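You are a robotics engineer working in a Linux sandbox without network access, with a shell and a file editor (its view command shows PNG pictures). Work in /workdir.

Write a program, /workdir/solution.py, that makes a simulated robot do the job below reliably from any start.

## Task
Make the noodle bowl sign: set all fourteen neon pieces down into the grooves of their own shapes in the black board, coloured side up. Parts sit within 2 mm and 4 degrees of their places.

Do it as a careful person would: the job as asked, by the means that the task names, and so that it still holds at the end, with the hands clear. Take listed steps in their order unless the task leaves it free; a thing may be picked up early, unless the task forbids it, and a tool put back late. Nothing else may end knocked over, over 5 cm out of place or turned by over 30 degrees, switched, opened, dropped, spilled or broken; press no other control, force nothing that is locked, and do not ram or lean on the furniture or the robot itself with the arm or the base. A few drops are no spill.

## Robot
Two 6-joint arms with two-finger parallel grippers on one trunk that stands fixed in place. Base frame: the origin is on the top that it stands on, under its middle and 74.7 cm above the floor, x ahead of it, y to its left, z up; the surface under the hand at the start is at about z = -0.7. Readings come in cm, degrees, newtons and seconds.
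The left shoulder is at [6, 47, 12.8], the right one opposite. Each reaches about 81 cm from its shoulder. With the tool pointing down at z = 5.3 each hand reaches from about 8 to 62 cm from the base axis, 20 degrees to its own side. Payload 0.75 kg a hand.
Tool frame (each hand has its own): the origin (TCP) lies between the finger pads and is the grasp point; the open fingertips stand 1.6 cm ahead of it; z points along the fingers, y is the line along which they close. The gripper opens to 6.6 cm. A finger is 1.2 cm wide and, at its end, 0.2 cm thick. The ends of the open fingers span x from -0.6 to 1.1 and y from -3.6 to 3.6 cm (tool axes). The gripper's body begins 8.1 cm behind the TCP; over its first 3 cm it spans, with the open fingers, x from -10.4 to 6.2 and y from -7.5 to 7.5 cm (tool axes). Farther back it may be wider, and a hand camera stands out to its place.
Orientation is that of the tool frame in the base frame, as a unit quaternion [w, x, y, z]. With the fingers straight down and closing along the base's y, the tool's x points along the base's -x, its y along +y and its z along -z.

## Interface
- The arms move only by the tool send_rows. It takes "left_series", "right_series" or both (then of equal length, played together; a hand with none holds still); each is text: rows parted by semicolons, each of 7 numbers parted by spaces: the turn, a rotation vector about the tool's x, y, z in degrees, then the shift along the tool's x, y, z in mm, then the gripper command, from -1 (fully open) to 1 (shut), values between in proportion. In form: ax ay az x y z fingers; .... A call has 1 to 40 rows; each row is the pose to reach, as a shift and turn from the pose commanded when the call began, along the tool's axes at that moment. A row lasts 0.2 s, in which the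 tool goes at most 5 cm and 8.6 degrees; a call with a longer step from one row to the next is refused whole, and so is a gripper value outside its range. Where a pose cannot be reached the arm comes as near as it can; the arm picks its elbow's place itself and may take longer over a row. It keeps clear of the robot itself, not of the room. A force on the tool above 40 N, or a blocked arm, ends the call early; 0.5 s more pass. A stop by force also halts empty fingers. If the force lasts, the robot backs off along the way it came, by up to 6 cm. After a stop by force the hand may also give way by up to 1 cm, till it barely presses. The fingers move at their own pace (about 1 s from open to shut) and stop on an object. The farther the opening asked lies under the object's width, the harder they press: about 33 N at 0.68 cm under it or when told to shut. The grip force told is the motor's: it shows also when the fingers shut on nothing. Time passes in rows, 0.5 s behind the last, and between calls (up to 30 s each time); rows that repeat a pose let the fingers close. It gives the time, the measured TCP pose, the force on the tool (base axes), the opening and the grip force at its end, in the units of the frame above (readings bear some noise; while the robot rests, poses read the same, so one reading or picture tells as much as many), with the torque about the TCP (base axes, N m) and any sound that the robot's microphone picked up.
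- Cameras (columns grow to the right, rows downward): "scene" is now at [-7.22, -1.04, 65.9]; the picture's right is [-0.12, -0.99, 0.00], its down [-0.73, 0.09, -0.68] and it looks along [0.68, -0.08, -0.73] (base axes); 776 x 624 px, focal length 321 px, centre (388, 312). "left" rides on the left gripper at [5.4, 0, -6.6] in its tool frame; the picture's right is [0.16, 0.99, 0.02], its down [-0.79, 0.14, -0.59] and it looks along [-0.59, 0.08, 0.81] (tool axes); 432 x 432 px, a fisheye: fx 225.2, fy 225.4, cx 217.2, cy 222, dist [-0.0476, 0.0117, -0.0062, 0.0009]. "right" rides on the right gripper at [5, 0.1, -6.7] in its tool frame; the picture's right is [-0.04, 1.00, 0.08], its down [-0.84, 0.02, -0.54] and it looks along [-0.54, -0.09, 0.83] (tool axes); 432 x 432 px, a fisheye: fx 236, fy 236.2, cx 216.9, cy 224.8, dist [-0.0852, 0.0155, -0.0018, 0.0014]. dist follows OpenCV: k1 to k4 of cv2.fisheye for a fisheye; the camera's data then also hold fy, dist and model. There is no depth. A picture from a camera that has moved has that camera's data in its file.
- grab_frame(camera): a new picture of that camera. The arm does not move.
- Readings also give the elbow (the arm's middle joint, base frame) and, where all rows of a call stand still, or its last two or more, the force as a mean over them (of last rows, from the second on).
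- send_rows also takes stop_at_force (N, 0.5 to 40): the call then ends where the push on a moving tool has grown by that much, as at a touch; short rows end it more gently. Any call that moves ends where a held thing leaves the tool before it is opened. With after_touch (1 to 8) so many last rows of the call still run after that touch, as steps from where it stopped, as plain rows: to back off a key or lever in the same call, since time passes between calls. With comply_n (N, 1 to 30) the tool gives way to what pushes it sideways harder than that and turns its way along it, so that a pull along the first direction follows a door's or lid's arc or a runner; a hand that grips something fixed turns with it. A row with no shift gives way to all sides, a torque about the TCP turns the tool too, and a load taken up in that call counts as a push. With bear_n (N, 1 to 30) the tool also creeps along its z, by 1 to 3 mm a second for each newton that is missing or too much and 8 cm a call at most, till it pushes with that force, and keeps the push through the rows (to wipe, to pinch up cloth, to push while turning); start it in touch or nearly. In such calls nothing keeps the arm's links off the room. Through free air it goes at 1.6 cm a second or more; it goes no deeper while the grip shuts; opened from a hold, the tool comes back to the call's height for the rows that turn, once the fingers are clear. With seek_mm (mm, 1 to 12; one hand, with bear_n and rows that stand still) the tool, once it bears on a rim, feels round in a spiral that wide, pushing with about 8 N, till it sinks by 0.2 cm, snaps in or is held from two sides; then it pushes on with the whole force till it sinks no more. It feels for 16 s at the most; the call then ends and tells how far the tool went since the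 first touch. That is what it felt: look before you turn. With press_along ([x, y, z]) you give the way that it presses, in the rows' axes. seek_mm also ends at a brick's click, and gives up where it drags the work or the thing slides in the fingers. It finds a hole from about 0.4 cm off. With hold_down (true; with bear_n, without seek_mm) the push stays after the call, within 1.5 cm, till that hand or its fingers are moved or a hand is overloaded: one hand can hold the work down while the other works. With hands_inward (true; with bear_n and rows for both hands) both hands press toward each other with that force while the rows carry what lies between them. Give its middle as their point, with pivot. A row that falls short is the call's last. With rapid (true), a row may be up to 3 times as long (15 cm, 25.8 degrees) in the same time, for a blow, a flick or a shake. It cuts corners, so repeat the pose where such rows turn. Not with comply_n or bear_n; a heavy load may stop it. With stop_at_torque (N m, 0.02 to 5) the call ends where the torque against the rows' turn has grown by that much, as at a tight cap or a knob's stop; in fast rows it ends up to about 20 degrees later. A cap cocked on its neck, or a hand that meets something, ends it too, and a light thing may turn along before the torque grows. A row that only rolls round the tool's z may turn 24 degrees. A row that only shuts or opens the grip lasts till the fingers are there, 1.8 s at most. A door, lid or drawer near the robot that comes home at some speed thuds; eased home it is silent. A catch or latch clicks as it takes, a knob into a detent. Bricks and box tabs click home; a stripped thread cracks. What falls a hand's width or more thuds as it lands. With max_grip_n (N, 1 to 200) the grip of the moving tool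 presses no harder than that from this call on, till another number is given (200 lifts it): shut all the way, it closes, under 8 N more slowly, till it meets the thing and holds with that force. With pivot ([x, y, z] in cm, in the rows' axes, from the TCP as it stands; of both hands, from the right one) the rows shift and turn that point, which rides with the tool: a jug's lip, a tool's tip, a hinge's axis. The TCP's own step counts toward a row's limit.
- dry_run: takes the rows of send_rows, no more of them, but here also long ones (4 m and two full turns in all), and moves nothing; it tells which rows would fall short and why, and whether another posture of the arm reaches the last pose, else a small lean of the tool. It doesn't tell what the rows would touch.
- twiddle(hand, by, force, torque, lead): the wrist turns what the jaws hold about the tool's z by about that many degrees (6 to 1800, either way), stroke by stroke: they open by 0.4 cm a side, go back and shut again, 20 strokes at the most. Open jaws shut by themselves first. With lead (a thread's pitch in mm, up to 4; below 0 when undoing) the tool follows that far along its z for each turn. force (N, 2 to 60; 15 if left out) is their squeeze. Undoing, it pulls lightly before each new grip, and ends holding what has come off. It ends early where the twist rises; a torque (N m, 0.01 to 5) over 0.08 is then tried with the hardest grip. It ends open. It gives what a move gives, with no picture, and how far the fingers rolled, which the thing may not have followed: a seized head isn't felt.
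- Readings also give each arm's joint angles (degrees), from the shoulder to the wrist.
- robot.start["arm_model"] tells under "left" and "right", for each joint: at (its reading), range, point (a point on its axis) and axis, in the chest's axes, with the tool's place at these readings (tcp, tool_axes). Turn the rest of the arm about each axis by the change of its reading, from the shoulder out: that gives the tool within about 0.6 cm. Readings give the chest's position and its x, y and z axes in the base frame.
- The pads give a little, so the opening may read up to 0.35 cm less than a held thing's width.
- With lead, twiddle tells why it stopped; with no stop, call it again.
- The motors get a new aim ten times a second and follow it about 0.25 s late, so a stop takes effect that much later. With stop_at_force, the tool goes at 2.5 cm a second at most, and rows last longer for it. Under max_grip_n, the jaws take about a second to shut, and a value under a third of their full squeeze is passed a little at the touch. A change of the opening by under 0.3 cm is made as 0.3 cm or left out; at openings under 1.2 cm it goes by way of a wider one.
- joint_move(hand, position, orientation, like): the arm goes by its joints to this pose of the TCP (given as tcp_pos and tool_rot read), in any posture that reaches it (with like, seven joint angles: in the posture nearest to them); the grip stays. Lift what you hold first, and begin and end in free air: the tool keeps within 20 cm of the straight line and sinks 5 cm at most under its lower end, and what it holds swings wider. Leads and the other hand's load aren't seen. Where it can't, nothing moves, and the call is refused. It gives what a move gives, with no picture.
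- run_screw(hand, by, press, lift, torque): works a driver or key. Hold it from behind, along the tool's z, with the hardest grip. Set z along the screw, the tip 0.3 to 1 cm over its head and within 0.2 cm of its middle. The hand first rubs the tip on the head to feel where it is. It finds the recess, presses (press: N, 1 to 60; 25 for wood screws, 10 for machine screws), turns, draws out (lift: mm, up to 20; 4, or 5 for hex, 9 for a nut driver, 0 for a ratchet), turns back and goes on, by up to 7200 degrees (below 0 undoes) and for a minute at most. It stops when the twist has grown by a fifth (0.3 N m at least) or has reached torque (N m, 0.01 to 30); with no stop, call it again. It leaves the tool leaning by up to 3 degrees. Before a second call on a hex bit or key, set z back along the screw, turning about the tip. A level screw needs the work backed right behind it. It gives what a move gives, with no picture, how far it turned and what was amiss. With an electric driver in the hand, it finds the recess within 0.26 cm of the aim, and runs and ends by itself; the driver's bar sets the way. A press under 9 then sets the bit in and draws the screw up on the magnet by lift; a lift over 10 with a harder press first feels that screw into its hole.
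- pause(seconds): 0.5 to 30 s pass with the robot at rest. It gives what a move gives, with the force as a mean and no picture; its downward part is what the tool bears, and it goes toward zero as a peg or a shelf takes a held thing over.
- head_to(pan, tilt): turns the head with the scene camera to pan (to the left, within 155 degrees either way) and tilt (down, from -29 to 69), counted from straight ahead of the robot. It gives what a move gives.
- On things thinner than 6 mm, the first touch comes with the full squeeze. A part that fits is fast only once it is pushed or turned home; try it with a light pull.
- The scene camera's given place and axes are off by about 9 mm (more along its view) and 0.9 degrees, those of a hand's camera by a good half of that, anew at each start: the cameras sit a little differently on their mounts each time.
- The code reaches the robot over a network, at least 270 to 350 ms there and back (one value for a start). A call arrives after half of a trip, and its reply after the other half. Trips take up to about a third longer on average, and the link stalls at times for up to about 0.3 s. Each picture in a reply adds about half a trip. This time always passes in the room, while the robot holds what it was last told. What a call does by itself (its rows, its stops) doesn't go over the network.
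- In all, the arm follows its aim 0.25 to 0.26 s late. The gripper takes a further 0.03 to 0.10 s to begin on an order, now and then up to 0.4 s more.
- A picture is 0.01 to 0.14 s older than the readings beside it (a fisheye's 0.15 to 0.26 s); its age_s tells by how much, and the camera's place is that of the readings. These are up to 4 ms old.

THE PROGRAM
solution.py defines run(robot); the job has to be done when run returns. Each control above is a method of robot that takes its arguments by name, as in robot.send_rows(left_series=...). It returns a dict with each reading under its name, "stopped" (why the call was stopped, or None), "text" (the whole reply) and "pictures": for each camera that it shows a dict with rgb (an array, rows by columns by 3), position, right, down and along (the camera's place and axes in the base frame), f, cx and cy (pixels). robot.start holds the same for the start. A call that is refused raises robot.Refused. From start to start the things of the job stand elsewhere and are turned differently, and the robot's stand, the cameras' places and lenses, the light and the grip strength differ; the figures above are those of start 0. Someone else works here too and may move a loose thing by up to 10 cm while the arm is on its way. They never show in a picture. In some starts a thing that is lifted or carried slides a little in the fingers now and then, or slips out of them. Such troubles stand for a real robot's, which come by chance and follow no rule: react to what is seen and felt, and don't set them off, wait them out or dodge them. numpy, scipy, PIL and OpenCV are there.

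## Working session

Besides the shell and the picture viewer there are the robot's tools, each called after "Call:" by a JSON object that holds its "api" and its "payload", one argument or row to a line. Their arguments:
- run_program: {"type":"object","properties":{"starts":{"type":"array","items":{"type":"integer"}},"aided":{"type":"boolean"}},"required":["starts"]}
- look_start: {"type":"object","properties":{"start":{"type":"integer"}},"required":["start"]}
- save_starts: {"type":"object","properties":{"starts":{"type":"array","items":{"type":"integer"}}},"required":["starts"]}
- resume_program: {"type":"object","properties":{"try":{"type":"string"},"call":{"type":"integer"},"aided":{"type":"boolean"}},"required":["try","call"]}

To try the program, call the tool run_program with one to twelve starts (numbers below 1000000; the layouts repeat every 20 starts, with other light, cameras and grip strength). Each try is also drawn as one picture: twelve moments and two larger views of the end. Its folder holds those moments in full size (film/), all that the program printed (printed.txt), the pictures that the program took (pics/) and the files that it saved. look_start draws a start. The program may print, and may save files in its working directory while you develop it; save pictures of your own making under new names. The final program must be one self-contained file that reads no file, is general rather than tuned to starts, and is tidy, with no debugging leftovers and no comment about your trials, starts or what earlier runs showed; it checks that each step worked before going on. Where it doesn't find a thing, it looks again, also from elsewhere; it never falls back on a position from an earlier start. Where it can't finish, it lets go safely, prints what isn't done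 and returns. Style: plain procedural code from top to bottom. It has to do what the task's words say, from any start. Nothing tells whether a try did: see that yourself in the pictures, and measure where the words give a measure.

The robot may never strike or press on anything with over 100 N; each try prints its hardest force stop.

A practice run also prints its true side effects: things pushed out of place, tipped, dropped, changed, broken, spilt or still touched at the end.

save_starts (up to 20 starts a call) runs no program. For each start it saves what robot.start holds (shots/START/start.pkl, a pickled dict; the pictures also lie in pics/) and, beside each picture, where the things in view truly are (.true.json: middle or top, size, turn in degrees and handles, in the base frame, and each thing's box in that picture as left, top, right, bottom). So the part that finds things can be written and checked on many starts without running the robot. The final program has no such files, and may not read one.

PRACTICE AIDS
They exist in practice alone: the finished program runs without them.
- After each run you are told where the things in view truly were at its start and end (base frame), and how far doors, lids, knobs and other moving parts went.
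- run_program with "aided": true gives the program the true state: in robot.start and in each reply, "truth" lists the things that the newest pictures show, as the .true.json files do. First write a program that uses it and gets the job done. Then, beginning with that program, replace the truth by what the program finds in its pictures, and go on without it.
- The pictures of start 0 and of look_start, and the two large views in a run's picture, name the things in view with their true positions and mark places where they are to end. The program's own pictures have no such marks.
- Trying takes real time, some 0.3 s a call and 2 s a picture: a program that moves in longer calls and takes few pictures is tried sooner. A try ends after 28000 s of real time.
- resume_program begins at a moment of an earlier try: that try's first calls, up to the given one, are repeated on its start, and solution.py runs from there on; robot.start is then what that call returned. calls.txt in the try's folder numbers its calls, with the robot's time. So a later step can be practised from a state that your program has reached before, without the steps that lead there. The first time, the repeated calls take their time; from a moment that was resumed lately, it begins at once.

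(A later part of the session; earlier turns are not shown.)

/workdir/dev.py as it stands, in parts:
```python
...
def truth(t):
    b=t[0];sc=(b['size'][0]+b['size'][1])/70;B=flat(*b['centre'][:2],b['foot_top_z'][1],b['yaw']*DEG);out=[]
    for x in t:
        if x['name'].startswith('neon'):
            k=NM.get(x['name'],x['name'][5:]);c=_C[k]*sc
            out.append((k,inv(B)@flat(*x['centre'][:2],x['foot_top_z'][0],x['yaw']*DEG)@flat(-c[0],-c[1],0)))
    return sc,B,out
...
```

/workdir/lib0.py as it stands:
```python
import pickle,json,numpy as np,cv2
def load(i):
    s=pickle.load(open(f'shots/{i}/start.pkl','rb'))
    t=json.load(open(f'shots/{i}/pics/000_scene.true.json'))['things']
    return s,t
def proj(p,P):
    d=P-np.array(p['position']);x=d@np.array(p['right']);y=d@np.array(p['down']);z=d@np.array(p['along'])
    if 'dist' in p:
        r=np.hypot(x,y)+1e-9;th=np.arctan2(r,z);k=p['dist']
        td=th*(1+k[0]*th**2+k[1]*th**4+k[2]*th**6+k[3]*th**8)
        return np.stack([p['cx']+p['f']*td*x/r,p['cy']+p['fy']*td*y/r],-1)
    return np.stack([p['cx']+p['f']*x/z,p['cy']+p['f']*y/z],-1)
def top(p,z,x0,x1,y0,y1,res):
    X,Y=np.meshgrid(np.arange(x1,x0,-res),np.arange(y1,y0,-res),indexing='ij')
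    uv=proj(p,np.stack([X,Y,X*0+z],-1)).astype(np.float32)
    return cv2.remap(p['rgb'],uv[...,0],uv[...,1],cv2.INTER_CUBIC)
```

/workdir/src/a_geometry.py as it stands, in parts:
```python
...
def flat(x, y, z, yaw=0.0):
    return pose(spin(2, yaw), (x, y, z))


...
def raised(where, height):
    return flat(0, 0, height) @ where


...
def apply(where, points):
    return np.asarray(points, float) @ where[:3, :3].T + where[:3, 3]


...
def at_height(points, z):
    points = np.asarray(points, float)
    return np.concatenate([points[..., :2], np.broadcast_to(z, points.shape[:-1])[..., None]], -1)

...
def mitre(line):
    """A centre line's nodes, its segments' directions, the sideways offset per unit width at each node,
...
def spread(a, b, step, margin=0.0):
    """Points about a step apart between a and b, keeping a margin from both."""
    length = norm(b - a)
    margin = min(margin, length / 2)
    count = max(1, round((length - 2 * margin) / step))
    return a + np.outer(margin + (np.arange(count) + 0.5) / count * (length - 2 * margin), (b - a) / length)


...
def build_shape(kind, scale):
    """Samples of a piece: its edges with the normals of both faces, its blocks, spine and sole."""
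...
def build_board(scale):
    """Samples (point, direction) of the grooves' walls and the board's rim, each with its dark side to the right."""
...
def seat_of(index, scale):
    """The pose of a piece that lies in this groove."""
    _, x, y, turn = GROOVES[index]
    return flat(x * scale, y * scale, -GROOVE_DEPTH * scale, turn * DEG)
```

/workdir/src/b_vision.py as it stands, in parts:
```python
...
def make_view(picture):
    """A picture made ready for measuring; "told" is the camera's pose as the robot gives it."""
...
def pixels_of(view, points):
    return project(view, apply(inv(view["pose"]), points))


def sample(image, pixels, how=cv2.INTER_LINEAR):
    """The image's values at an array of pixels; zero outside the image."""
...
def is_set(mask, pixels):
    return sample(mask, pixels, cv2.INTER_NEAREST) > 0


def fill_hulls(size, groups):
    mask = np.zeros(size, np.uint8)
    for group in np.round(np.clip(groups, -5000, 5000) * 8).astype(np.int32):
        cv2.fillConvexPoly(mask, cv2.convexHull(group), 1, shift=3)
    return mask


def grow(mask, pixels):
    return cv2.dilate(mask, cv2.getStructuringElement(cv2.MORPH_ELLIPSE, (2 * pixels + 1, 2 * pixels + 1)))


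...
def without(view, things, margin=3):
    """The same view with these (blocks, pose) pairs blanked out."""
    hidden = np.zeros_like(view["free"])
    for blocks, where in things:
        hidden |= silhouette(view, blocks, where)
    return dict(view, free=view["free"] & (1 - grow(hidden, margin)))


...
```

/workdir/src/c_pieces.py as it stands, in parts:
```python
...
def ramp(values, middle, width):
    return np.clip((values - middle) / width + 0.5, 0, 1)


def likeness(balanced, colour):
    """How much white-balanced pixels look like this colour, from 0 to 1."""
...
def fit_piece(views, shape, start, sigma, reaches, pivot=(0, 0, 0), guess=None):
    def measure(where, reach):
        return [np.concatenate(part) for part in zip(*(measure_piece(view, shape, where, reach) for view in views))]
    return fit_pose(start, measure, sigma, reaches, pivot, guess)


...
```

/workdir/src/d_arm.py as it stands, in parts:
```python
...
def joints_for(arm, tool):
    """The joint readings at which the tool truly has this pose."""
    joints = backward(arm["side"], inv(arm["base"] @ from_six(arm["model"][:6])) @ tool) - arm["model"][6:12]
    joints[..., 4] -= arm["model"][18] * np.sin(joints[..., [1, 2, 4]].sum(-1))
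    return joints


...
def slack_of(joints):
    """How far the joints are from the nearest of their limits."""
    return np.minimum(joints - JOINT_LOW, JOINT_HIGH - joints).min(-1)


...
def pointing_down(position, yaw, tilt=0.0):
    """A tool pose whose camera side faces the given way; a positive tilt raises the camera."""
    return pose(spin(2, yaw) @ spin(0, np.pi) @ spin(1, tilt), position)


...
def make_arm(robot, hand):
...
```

View /workdir/v/m.png

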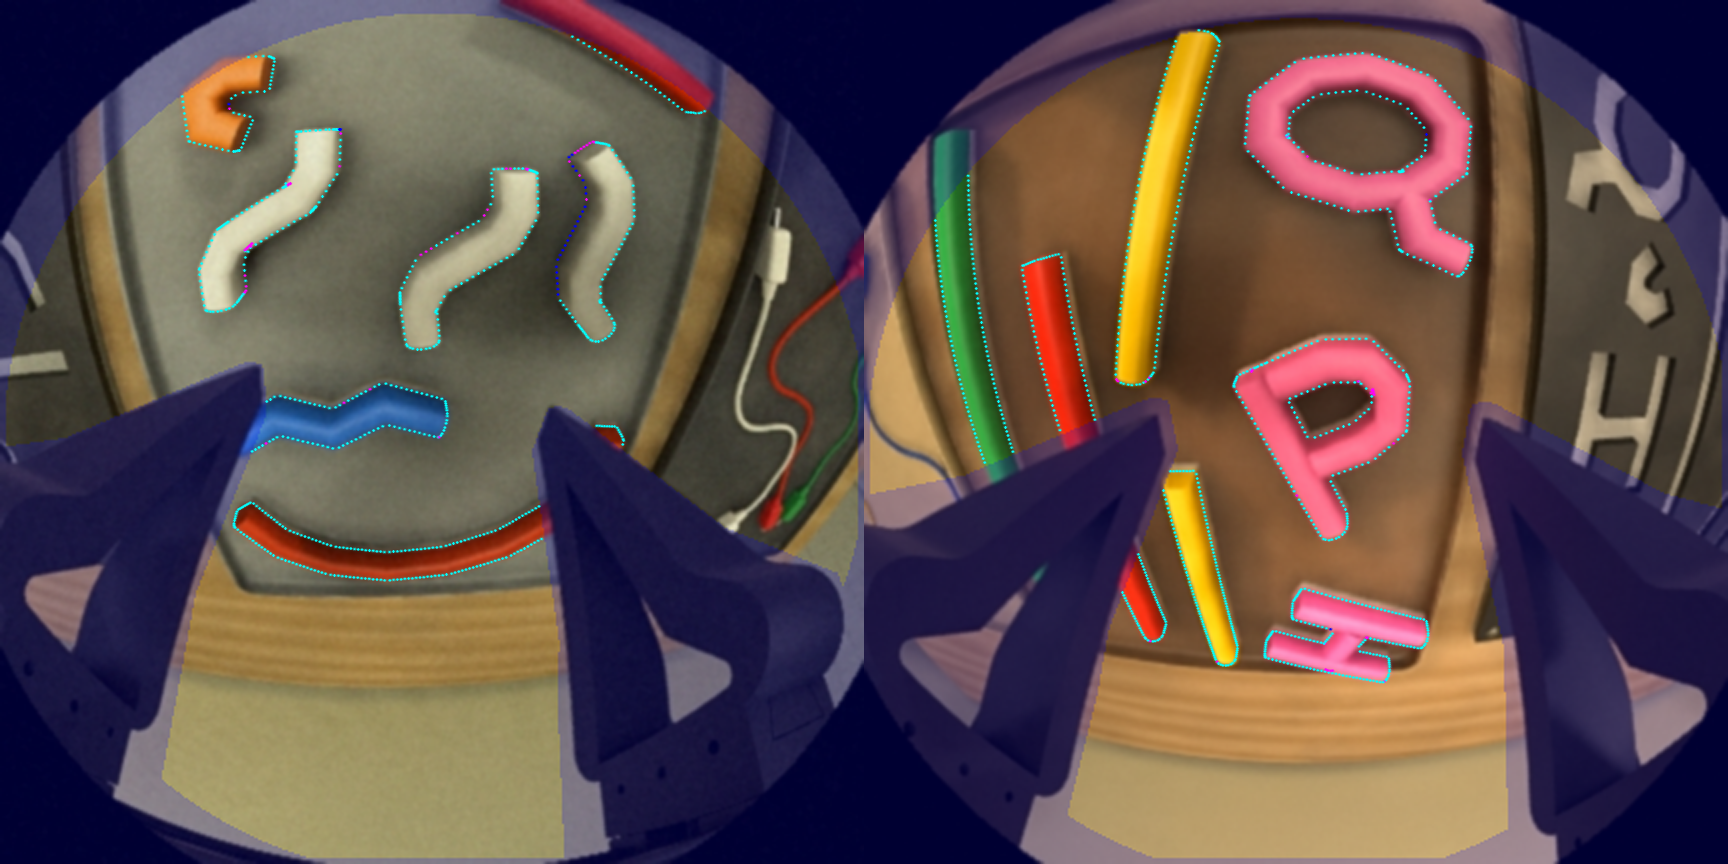

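```bash
cd /workdir && sed -i 's/> 0.5 \* len(free)\]/> 0.512 * len(free)]/' src/b_vision.py && cat >> src/c_pieces.py <<'EOF'

def colour_map(view, colour):
    """The likeness of every pixel; white also has to stand out from what lies around it."""
    like = likeness(view["rgb"] / view["white"], colour)
    if colour == "white":
        size = 2 * int(1.3 * view["focal"][0] / max(view["pose"][2, 3] - 1, 6)) + 1
        pale = np.log(view["rgb"].min(2) + 10)
        like *= ramp(cv2.morphologyEx(pale, cv2.MORPH_TOPHAT, np.ones((size, size), np.uint8)), 0.18, 0.2)
    return like


def judge(view, shape, where):
    """How much of a piece at this pose would be in view, and how much of that shows its colour."""
    pixels = pixels_of(view, apply(where, at_height(shape["spine"], 1.35 * shape["scale"])))
    seen = is_set(view["free"], pixels)
    if not seen.any():
        return 0.0, 0.0
    return seen.mean(), (sample(colour_map(view, shape["colour"]), pixels[seen]) > 0.3).mean()


def on_board(points, scale, margin=0.0):
    return (abs(np.asarray(points)[..., :2]) < BOARD_HALF * scale - margin).all(-1)


def level_at(points, scale):
    """The height at which loose pieces rest: the board's top or a tray's floor."""
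    return np.where(on_board(points, scale), 0, TRAY_FLOOR - BOARD_THICKNESS * scale)


def match_piece(view, shape, middle, span):
    """Likely resting poses of a piece within a span of some point, best first."""
    step, scale = 0.3, shape["scale"]
    half = int(shape["radius"] / step) + 5
    ticks = np.arange(-span, span, step)
    grid = np.stack(np.meshgrid(middle[0] + ticks, middle[1] + ticks), -1)
    pixels = pixels_of(view, at_height(grid, level_at(grid, scale) + 1.3 * scale))
    like = sample(colour_map(view, shape["colour"]), pixels)
    evidence = ((like - 0.3) * is_set(view["free"], pixels)).astype(np.float32)
    evidence = cv2.copyMakeBorder(evidence, half, half, half, half, cv2.BORDER_CONSTANT)
    full_turn, matches = np.pi * (1 if shape["half_turn"] else 2), []
    for yaw in np.arange(0, full_turn, min(0.6 / shape["radius"], 10 * DEG)):
        drawn = apply(flat(0, 0, 0, yaw), shape["blocks"])[..., :2] / step + half
        body = fill_hulls((2 * half + 1, 2 * half + 1), drawn)
        pattern = (1.5 * body - 0.5 * grow(body, 3)).astype(np.float32) / body.sum()
        _, score, _, cell = cv2.minMaxLoc(cv2.matchTemplate(evidence, pattern.astype(np.float32), cv2.TM_CCORR))
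        spot = grid[cell[1], cell[0]]
        matches.append((score, flat(*spot, level_at(spot, scale), yaw)))
    return [where for score, where in sorted(matches, key=lambda match: -match[0])[:4] if score > 0.25]


def confirm_piece(view, shape, where):
    """The fit of a resting piece near this pose, or None if the picture does not bear it out."""
    reaches = (3, 3, 2, 2) if view["dist"] is None else (10, 8, 6, 4, 3, 2, 2)
    sigma = (0.6, 0.6, 0.05 if view["dist"] is None else 0.25, 2 * DEG, 2 * DEG, 8 * DEG)
    fit = fit_piece([view], shape, where, sigma, reaches)
    fit["seen"], fit["filled"] = judge(view, shape, fit["pose"])
    enough = 0.45 if shape["colour"] == "white" else 0.65
    return fit if fit["seen"] > 0.4 and fit["filled"] > 0.85 and fit["share"] > enough else None


def find_piece(view, shape, middle, span):
    """The best fit of a piece within a span of some point, or None."""
    fits = [confirm_piece(view, shape, where) for where in match_piece(view, shape, middle, span)]
    return max((fit for fit in fits if fit and fit["seen"] > 0.7), key=lambda fit: fit["share"] * fit["seen"],
               default=None)

EOF
cat > t_search.py <<'EOF'
from dev import *
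cv2.setNumThreads(1)
V=pickle.load(open('views0.pkl','rb'))
def one(a):
    i,c,T,w,sc,P=a
    s,t=load(i);_,B,_=truth(t);v=make_view(s['pictures'][c]);v.update(pose=T,white=w);t0=time.time()
    v=without(v,[(build_board(sc)['blocks'],np.eye(4))],1)
    out=[];E=[]
    for sh in sorted((build_shape(g[0],sc) for g in GROOVES),key=lambda s:-len(s['spine'])):
        f=find_piece(v,sh,(0,0),66)
        if not f: out.append('MISS '+sh['kind']);continue
        v=without(v,[(sh['blocks'],f['pose'])],1)
        e=min(cKDTree(apply(T2,sh['spine'])).query(apply(f['pose'],sh['spine']))[0].max() for k,T2 in P if k==sh['kind']);E.append((e,f['share']))
        if e>.5: out.append('BAD %s %.1f share %.2f'%(sh['kind'],e,f['share']))
    return i,round(time.time()-t0),np.max(E,0)[:1],np.min(E,0)[1:],out
from multiprocessing import Pool
with Pool(2) as p:
    for r in p.imap(one,[a for a in V if a[1]=='scene']): print(*r)
EOF
time python3 t_search.py
```

```text
0 3 [0.31] [0.76] []
1 3 [0.42] [0.57] []
2 3 [85.21] [0.57] ['BAD rim bar 0.6 share 0.94', 'BAD chopstick 0.6 share 0.94', 'BAD steam wave 85.2 share 0.57']
3 3 [0.88] [0.52] ['BAD long bar 0.7 share 0.81', 'MISS bowl arc', 'BAD rim bar 0.9 share 0.86', 'BAD letter H 0.6 share 0.96', 'BAD letter O 0.6 share 0.94', 'BAD chopstick 0.6 share 1.00', 'BAD chopstick 0.7 share 0.99']
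4 3 [0.64] [0.61] ['BAD long bar 0.6 share 0.98', 'BAD bowl arc 0.6 share 0.97', 'BAD chopstick 0.5 share 1.00', 'BAD zigzag 0.6 share 0.78', 'BAD steam wave 0.5 share 0.61', 'BAD foot bar 0.6 share 0.92']
5 3 [0.65] [0.55] ['MISS chopstick', 'BAD zigzag 0.6 share 0.97', 'BAD steam wave 0.6 share 0.66', 'BAD steam wave 0.6 share 0.68', 'BAD foot bar 0.6 share 0.77', 'MISS accent hook']
6 3 [0.63] [0.53] ['BAD rim bar 0.6 share 0.93', 'BAD letter H 0.5 share 0.71', 'BAD chopstick 0.5 share 0.99', 'BAD chopstick 0.6 share 0.95', 'MISS foot bar']
7 3 [0.7] [0.72] ['BAD rim bar 0.6 share 0.98', 'BAD letter H 0.5 share 0.88', 'BAD chopstick 0.7 share 0.96']
8 3 [0.63] [0.57] ['BAD long bar 0.6 share 1.00', 'BAD rim bar 0.6 share 1.00', 'BAD chopstick 0.5 share 0.99', 'BAD chopstick 0.6 share 0.98']
9 3 [0.63] [0.61] ['BAD long bar 0.5 share 0.93', 'BAD rim bar 0.6 share 1.00', 'BAD letter H 0.6 share 0.84', 'BAD chopstick 0.6 share 0.98']
10 3 [0.58] [0.54] ['BAD long bar 0.5 share 0.97', 'MISS bowl arc', 'BAD rim bar 0.5 share 1.00', 'BAD zigzag 0.6 share 0.90']
11 3 [0.53] [0.83] ['BAD bowl arc 0.5 share 0.88']
12 3 [0.52] [0.6] ['BAD rim bar 0.5 share 1.00']
13 3 [0.52] [0.59] ['BAD long bar 0.5 share 0.98', 'BAD steam wave 0.5 share 0.63']
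14 3 [0.55] [0.57] ['BAD rim bar 0.5 share 0.98', 'MISS chopstick']
15 3 [0.59] [0.86] ['BAD long bar 0.5 share 0.95', 'BAD bowl arc 0.5 share 0.99', 'BAD rim bar 0.5 share 1.00', 'BAD zigzag 0.5 share 0.86', 'BAD steam wave 0.6 share 0.93', 'BAD foot bar 0.6 share 1.00']
16 3 [0.74] [0.53] ['BAD bowl arc 0.5 share 0.97', 'BAD rim bar 0.6 share 0.99', 'MISS letter P', 'BAD chopstick 0.6 share 0.96', 'BAD chopstick 0.5 share 0.94', 'BAD zigzag 0.5 share 0.81', 'BAD steam wave 0.7 share 0.53', 'BAD foot bar 0.7 share 0.93']
17 3 [0.54] [0.8] ['BAD long bar 0.5 share 1.00', 'BAD rim bar 0.5 share 0.93']
18 3 [0.9] [0.53] ['BAD long bar 0.6 share 0.99', 'BAD rim bar 0.5 share 0.94', 'BAD zigzag 0.5 share 0.97', 'BAD steam wave 0.8 share 0.53', 'BAD steam wave 0.9 share 0.62']
19 3 [0.68] [0.84] ['BAD long bar 0.6 share 1.00', 'BAD rim bar 0.7 share 0.98', 'BAD letter H 0.5 share 0.95', 'BAD letter O 0.5 share 0.90', 'MISS letter P', 'BAD chopstick 0.7 share 0.96']
20 3 [0.51] [0.56] ['BAD rim bar 0.5 share 0.99']
21 3 [0.47] [0.57] []
22 3 [0.71] [0.56] ['BAD steam wave 0.7 share 0.56']
23 3 [0.81] [0.55] ['MISS bowl arc', 'BAD rim bar 0.8 share 0.95']
24 3 [0.57] [0.77] ['MISS letter H', 'MISS chopstick', 'MISS chopstick', 'BAD zigzag 0.6 share 0.89', 'BAD steam wave 0.5 share 0.77']
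25 3 [0.84] [0.49] ['BAD zigzag 0.6 share 0.96', 'BAD steam wave 0.8 share 0.62', 'BAD steam wave 0.7 share 0.57', 'BAD steam wave 0.5 share 0.49', 'BAD foot bar 0.6 share 0.89']
26 3 [0.69] [0.46] ['BAD rim bar 0.6 share 0.96', 'BAD chopstick 0.5 share 0.96', 'BAD steam wave 0.7 share 0.47']
27 3 [0.74] [0.58] ['BAD long bar 0.5 share 0.92', 'BAD rim bar 0.5 share 1.00', 'BAD chopstick 0.7 share 0.95']
28 3 [0.63] [0.59] ['BAD long bar 0.6 share 1.00', 'BAD rim bar 0.6 share 1.00', 'BAD chopstick 0.6 share 0.98']
29 3 [0.69] [0.54] ['BAD rim bar 0.7 share 1.00', 'MISS letter H']
30 3 [0.54] [0.71] ['MISS bowl arc', 'BAD rim bar 0.5 share 0.98']
31 3 [0.67] [0.61] ['BAD bowl arc 0.5 share 0.89', 'BAD rim bar 0.6 share 0.99', 'BAD zigzag 0.7 share 0.77', 'BAD steam wave 0.5 share 0.67']
32 3 [0.88] [0.53] ['BAD long bar 0.8 share 1.00', 'BAD rim bar 0.8 share 1.00', 'BAD letter H 0.6 share 0.91', 'BAD letter O 0.5 share 0.87', 'BAD letter P 0.5 share 0.82', 'BAD chopstick 0.6 share 1.00', 'BAD chopstick 0.9 share 0.97']
33 3 [0.56] [0.5] ['BAD long bar 0.5 share 0.97', 'BAD rim bar 0.6 share 0.91', 'BAD steam wave 0.5 share 0.62']
34 3 [0.62] [0.66] ['BAD rim bar 0.6 share 1.00', 'MISS letter H']
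35 3 [0.58] [0.56] ['BAD long bar 0.5 share 0.97', 'BAD bowl arc 0.5 share 0.96', 'BAD rim bar 0.6 share 0.99', 'BAD steam wave 0.6 share 0.64', 'BAD foot bar 0.5 share 0.97']
36 3 [0.62] [0.56] ['BAD long bar 0.5 share 0.92', 'BAD chopstick 0.6 share 0.96', 'MISS zigzag', 'BAD foot bar 0.5 share 0.93']
37 3 [0.69] [0.65] ['BAD long bar 0.7 share 0.99', 'MISS bowl arc', 'BAD rim bar 0.7 share 0.96', 'BAD chopstick 0.7 share 0.94']
38 3 [0.86] [0.59] ['BAD long bar 0.5 share 0.99', 'BAD zigzag 0.5 share 0.92', 'BAD steam wave 0.9 share 0.59']
39 3 [1.08] [0.65] ['BAD long bar 0.7 share 0.99', 'BAD rim bar 0.8 share 0.97', 'BAD letter H 0.5 share 0.85', 'BAD letter O 0.6 share 0.92', 'MISS letter P', 'BAD chopstick 0.7 share 0.96', 'BAD chopstick 1.1 share 0.94']
real	1m3.009s
user	1m51.058s
sys	0m12.147s
```

```bash
cd /workdir && cat > src/e_plan.py <<'EOF'
# ---------------------------------------------------------------- planning

TIP_HEIGHT = 0.85
TILTS = np.array([0, 12, 24, 30, 35, -12, -24, -32]) * DEG
GAPS = (0.3, 0.45, 0.65)


def grips_of(shape):
    """Where a piece can be pinched: (frame on its sole with y across the jaws, width)."""
    if shape["kind"] == "accent hook":
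        spots = [((-0.08, -0.03), 38 * DEG, 3.15)]
    else:
        spots = []
        for line in KINDS[shape["kind"]][2]:
            nodes, along, _, _ = mitre(line)
            for a, b, way in zip(nodes, nodes[1:], along):
                spots += [(point[:2], np.arctan2(way[1], way[0]), 2 * HALF_WIDTH) for point in spread(a, b, 0.5, 0.9)]
    return [(flat(*np.multiply(spot, shape["scale"]), 0, yaw + flip), width * shape["scale"])
            for spot, yaw, width in spots for flip in (0, np.pi)]


def finger_room(frame, width, points):
    """For each of GAPS, how far the fingers stay from these points when opened by that gap on either side."""
    local = abs(apply(inv(frame), points))
    middles = width / 2 + np.array(GAPS)[:, None] + 0.22
    beside, across = local[:, 0] - 0.75, abs(local[:, 1] - middles) - 0.22
    return np.hypot(np.maximum(beside, 0), np.maximum(across, 0)).min(1, initial=1.0)


def holds_of(shape):
    """Ways to hold a piece, each with the tool's pose in the piece's frame and a cost."""
    holds = []
    for frame, width in grips_of(shape):
        room = finger_room(frame, width, shape["sole"])
        spine = apply(inv(frame), shape["spine"])
        moment = norm(spine.mean(0)) * len(spine) / 100
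        if room.max() < 0.2 or moment > 5:
            continue
        hidden = (spine[:, 0] < 0.5).mean()
        for tilt in TILTS:
            tool = pointing_down((0, 0, 0), 0, tilt)
            pad, *corners = apply(tool, [(0.4, 0, 1.1), (-0.2, 0, 1.5), (1.0, 0, 1.5)])
            tool[:3, 3] = -pad[0], 0, TIP_HEIGHT * shape["scale"] - min(corner[2] for corner in corners)
            holds.append({"frame": frame, "width": width, "room": room, "tool": frame @ tool,
                          "cost": 0.6 * moment + hidden + (2 if tilt > 0 else 4) * abs(tilt)})
    return holds


def cost_at(arm, holds, where, obstacles):
    """For each hold of a piece at this pose: what it costs in reach and finger room, and the best gap."""
    tools = where @ np.array([hold["tool"] for hold in holds])
    slack = np.minimum(slack_of(joints_for(arm, tools)), slack_of(joints_for(arm, raised(tools, 4.5))))
    near = obstacles[norm(obstacles - where[:3, 3], axis=1) < 15]
    room = np.array([np.minimum(hold["room"], finger_room(where @ hold["frame"], hold["width"], near))
                     for hold in holds[::len(TILTS)]]).repeat(len(TILTS), axis=0)
    cost = 2 * np.maximum(1 - slack / (20 * DEG), 0) ** 2 + 60 * np.maximum(0.55 - room.max(1), 0) ** 2
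    return np.where(slack > 0, cost, np.inf), np.array(GAPS)[room.argmax(1)]


def obstacles_for(job, piece):
    soles = [apply(other["pose"], other["shape"]["sole"]) for other in job["pieces"]
             if other is not piece and other["pose"] is not None]
    return np.vstack([np.zeros((0, 3)), *soles])


def seats_for(job, piece):
    """The free grooves of a piece's shape: (index, pose), once for each way round that it fits."""
    taken = [other["groove"] for other in job["pieces"] if other is not piece]
    return [(index, seat_of(index, job["scale"]) @ flat(0, 0, 0, turn))
            for index, groove in enumerate(GROOVES) if groove[0] == piece["shape"]["kind"] and index not in taken
            for turn in ((0, np.pi) if piece["shape"]["half_turn"] else (0,))]


def plan_move(job, piece, start, goals):
    """The cheapest way for one arm to take a piece from the start to one of the (groove, pose) goals, or None."""
    holds, obstacles, best = piece["holds"], obstacles_for(job, piece), None
    for arm in job["arms"]:
        picking, pick_gaps = cost_at(arm, holds, start, obstacles)
        if np.isinf(picking.min()):
            continue
        for groove, goal in goals:
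            placing, place_gaps = cost_at(arm, holds, goal, obstacles)
            costs = picking + placing + [hold["cost"] for hold in holds]
            k = costs.argmin()
            if costs[k] < (best["cost"] if best else np.inf):
                best = {"cost": costs[k], "arm": arm, "hold": holds[k], "groove": groove, "goal": goal,
                        "pick_opening": holds[k]["width"] + 2 * pick_gaps[k],
                        "place_opening": holds[k]["width"] + 2 * place_gaps[k]}
    return best


def resting_places(job, piece):
    """Poses between the arms at which a piece lies flat on top of the board, clear of the other pieces."""
    shape, others = piece["shape"], cKDTree(obstacles_for(job, piece))
    places = []
    for x in np.arange(20, 48, 2.0):
        for y in np.arange(-10, 11, 4.0):
            for yaw in np.arange(0, 180 if shape["half_turn"] else 360, 30) * DEG:
                where = flat(*apply(job["base"], (x, y, 0))[:2], 0, yaw)
                spine = apply(where, shape["spine"])
                if on_board(spine, job["scale"], 1.0).all() and others.query(spine)[0].min() > 2.5:
                    borne = cKDTree(job["board"]["points"]).query(spine)[0] > 0.75
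                    places.append((x / 100 - borne.mean() - 0.2 * borne[[0, -1]].mean(), where))
    return [where for _, where in sorted(places, key=lambda place: place[0])[:16]]


def plan_for(job, piece):
    """The next move of a piece: into a groove, or else to where the other arm can take over. None if there is none."""
    seats = seats_for(job, piece)
    plans = [plan_move(job, piece, piece["pose"], seats)]
    if not plans[0]:
        for place in resting_places(job, piece):
            first = plan_move(job, piece, piece["pose"], [(None, place)])
            second = first and plan_move(job, piece, place, seats)
            plans.append(second and dict(first, cost=first["cost"] + second["cost"]))
    return min(filter(None, plans), key=lambda plan: plan["cost"], default=None)

EOF
cat > t_plan.py <<'EOF'
from dev import *
class R: pass
rng=np.random.default_rng(0)
for i in range(20):
    s,t=load(i);sc,B,P=truth(t);rb=R();rb.start=s
    arms=[make_arm(rb,h) for h in('left','right')]
    for a in arms: a['base']=inv(B);a['model'][9:11]=rng.normal(0,3,2)*DEG
    job=dict(arms=arms,scale=sc,board=build_board(sc),base=inv(B),pieces=[dict(shape=build_shape(k,sc),pose=T,groove=None) for k,T in P])
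    for p in job['pieces']: p['holds']=holds_of(p['shape'])
    t0=time.time();o=[]
    for p in sorted(job['pieces'],key=lambda p:len(p['shape']['spine'])):
        for k in range(2):
            pl=plan_for(job,p)
            if not pl: o.append(p['shape']['kind']+' NONE');break
            h=pl['hold'];tilt=np.arcsin(h['tool'][2,0])/DEG
            room=np.minimum(h['room'],finger_room(p['pose']@h['frame'],h['width'],obstacles_for(job,p))).max()
            sl=slack_of(joints_for(pl['arm'],pl['goal']@h['tool']))/DEG
            if pl['groove'] is None or abs(tilt)>13 or room<.4 or sl<10: o.append('%s %s c%.1f t%.0f r%.2f s%.0f off%.1f%s'%(p['shape']['kind'],pl['arm']['hand'][0],pl['cost'],tilt,room,sl,norm(h['frame'][:3,3]-p['shape']['spine'].mean(0)),' RELAY'*(pl['groove'] is None)))
            p['pose']=pl['goal'];p['groove']=pl['groove']
            if pl['groove'] is not None: break
    print(i,len(P),'%.0fs'%(time.time()-t0),' | '.join(o))
for k in KINDS:
    H=holds_of(build_shape(k,1))[::2*len(TILTS)]
    if len(H)<16: print(k,[(*np.round(h['frame'][:2,3],1).tolist(),round(float(h['room'].max()),2)) for h in H])
sh=build_shape('accent hook',1)
for a in (28,33,38,45):
    p=apply(inv(flat(-.08,-.03,0,a*DEG)),sh['sole']);p=p[abs(p[:,0])<.7];print(a,p[p[:,1].argmax()],p[p[:,1].argmin()])
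EOF
python3 t_plan.py
```

```text
0 14 0s accent hook l c2.6 t0 r0.48 s19 off0.1 RELAY
1 14 0s accent hook l c2.6 t0 r0.48 s17 off0.1 RELAY | chopstick r c1.8 t24 r0.65 s11 off0.0
2 14 1s accent hook l c6.2 t0 r0.49 s30 off0.1 RELAY | accent hook r c5.0 t-32 r0.49 s6 off0.1 | foot bar l c1.1 t0 r0.65 s33 off0.0 RELAY | chopstick r c1.9 t24 r0.65 s11 off0.5 | chopstick r c2.0 t35 r0.65 s14 off0.0 | letter P r c5.7 t0 r0.65 s43 off3.4 RELAY | letter P l c3.3 t-24 r0.65 s29 off3.4 | letter H r c3.9 t0 r0.58 s22 off2.7 RELAY | letter H l c2.4 t24 r0.58 s24 off2.7 | letter O r c3.8 t35 r0.51 s9 off2.5 | bowl arc l c4.0 t24 r0.65 s14 off4.5 | long bar NONE
3 14 1s accent hook l c3.9 t-32 r0.48 s13 off0.1 | chopstick r c2.5 t0 r0.65 s30 off0.0 RELAY | chopstick l c2.0 t35 r0.65 s17 off0.0 | chopstick r c3.5 t0 r0.65 s30 off2.5 RELAY | chopstick l c2.4 t35 r0.65 s11 off0.0 | rim bar r c1.8 t30 r0.65 s14 off0.3
4 14 0s accent hook l c3.1 t0 r0.47 s43 off0.1 RELAY
5 14 1s chopstick r c1.1 t0 r0.65 s24 off0.0 RELAY | chopstick r c1.1 t0 r0.65 s24 off0.0 RELAY | rim bar r c4.1 t35 r0.65 s5 off0.3
6 14 0s steam wave l c3.9 t35 r0.45 s10 off3.0 | steam wave l c4.3 t30 r0.41 s14 off1.9 | steam wave l c4.6 t35 r0.45 s4 off3.0 | letter O r c3.1 t-24 r0.55 s16 off2.0 | rim bar r c2.1 t30 r0.65 s11 off0.3
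7 14 1s accent hook l c4.0 t0 r0.47 s28 off0.1 RELAY | foot bar l c1.1 t0 r0.65 s27 off0.0 RELAY | letter P r c5.5 t0 r0.65 s27 off3.6 RELAY | letter P l c3.9 t35 r0.65 s27 off3.6 | letter H r c2.8 t24 r0.65 s11 off2.9 | bowl arc l c4.7 t30 r0.65 s11 off4.8
8 14 0s accent hook l c3.7 t35 r0.49 s5 off0.1 | chopstick r c2.6 t30 r0.59 s8 off1.4
9 14 0s steam wave l c1.7 t24 r0.65 s13 off0.2 | steam wave l c4.7 t-32 r0.43 s13 off2.9 | steam wave l c4.8 t-24 r0.43 s19 off2.9 | letter O r c3.1 t30 r0.52 s17 off1.9 | rim bar r c3.6 t35 r0.65 s6 off1.3
10 14 1s accent hook l c3.3 t0 r0.49 s33 off0.1 RELAY | foot bar l c1.1 t0 r0.65 s32 off0.0 RELAY | letter P r c3.3 t35 r0.64 s9 off3.3 | bowl arc l c3.0 t24 r0.65 s13 off2.4
11 14 0s accent hook l c2.9 t12 r0.48 s21 off0.1 RELAY | steam wave l c2.9 t35 r0.65 s8 off0.2 | steam wave l c3.2 t-24 r0.65 s17 off0.2 | chopstick r c2.8 t35 r0.61 s6 off0.5
12 14 0s accent hook r c3.1 t35 r0.48 s33 off0.1 | steam wave l c1.6 t24 r0.65 s16 off0.2 | steam wave l c1.8 t30 r0.65 s15 off0.2 | chopstick r c1.5 t24 r0.60 s17 off0.5
13 14 0s accent hook l c2.7 t12 r0.49 s16 off0.1 RELAY | steam wave l c2.2 t35 r0.63 s14 off0.2 | steam wave l c2.9 t35 r0.63 s8 off0.2 | chopstick r c2.4 t30 r0.65 s8 off0.0 | chopstick r c4.3 t35 r0.45 s5 off3.8 | rim bar r c1.5 t24 r0.65 s18 off0.2
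14 14 0s steam wave l c4.4 t35 r0.43 s10 off2.8 | steam wave l c4.6 t35 r0.43 s8 off2.8 | steam wave l c4.6 t35 r0.43 s6 off2.8 | letter O r c3.6 t-24 r0.52 s14 off1.9 | rim bar r c2.9 t30 r0.65 s8 off0.7
15 14 0s accent hook l c3.3 t35 r0.48 s9 off0.1 | chopstick r c2.9 t35 r0.65 s5 off0.0
16 14 0s accent hook l c2.8 t0 r0.47 s19 off0.1 RELAY | chopstick r c2.3 t30 r0.65 s8 off0.0
17 14 0s accent hook l c3.0 t0 r0.47 s18 off0.1 RELAY | chopstick r c1.5 t24 r0.65 s15 off0.0
18 14 1s accent hook l c4.7 t-24 r0.47 s12 off0.1 | chopstick r c2.3 t0 r0.65 s30 off0.0 RELAY | chopstick l c1.8 t35 r0.65 s21 off0.0 | chopstick r c2.7 t0 r0.62 s29 off0.6 RELAY | chopstick l c2.0 t35 r0.65 s16 off0.0 | rim bar r c1.6 t24 r0.65 s15 off0.3
19 14 0s steam wave l c5.7 t35 r0.42 s3 off2.8 | steam wave l c5.8 t-24 r0.42 s13 off2.8 | steam wave l c6.7 t-32 r0.42 s6 off2.8 | chopstick r c1.4 t24 r0.65 s19 off0.0 | letter O r c3.0 t30 r0.51 s15 off1.9 | rim bar r c5.3 t35 r0.65 s4 off4.7
bowl arc [(-4.8, -1.2, 0.65), (-4.4, -1.5, 0.65), (-2.2, -2.2, 0.65), (-1.7, -2.2, 0.65), (-1.2, -2.3, 0.65), (1.2, -2.3, 0.65), (1.7, -2.2, 0.65), (2.2, -2.2, 0.65), (4.4, -1.5, 0.65), (4.8, -1.2, 0.65)]
foot bar [(-2.6, 0.0, 0.65), (-2.1, 0.0, 0.65), (-1.6, 0.0, 0.65), (-1.0, 0.0, 0.65), (-0.5, 0.0, 0.65), (0.0, 0.0, 0.65), (0.5, 0.0, 0.65), (1.0, 0.0, 0.65), (1.6, 0.0, 0.65), (2.1, 0.0, 0.65), (2.6, 0.0, 0.65)]
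zigzag [(-3.3, 0.0, 0.57), (-1.1, 0.0, 0.57), (1.1, 0.0, 0.57), (3.3, 0.0, 0.57)]
steam wave [(-0.3, -2.8, 0.43), (-0.7, -1.7, 0.38), (-0.1, -0.2, 0.65), (0.1, 0.2, 0.65), (0.7, 1.7, 0.38), (0.3, 2.8, 0.43)]
letter P [(-1.5, -3.2, 0.65), (-1.5, -2.7, 0.21), (1.6, 2.1, 0.22), (2.5, 1.2, 0.22), (2.5, -0.0, 0.22), (1.6, -0.9, 0.22)]
letter H [(-2.0, -2.5, 0.65), (-2.0, -2.0, 0.61), (-2.0, 2.0, 0.61), (-2.0, 2.5, 0.65), (2.0, -2.5, 0.65), (2.0, -2.0, 0.61), (2.0, 2.0, 0.61), (2.0, 2.5, 0.65), (-0.3, 0.0, 0.38), (0.3, 0.0, 0.38)]
letter O [(0.0, 2.8, 0.25), (-1.2, 2.2, 0.33), (-2.0, 0.9, 0.52), (-2.0, -0.9, 0.52), (-1.2, -2.2, 0.33), (-0.0, -2.8, 0.25), (1.2, -2.2, 0.33), (2.0, -0.9, 0.52)]
accent hook [(-0.1, -0.0, 0.48)]
28 [0.63 1.62 0.  ] [-0.57 -1.72  0.  ]
33 [-0.67  1.67  0.  ] [-0.42 -1.61  0.  ]
38 [-0.68  1.74  0.  ] [-0.56 -1.56  0.  ]
45 [-0.46  1.81  0.  ] [-0.45 -1.48  0.  ]
```

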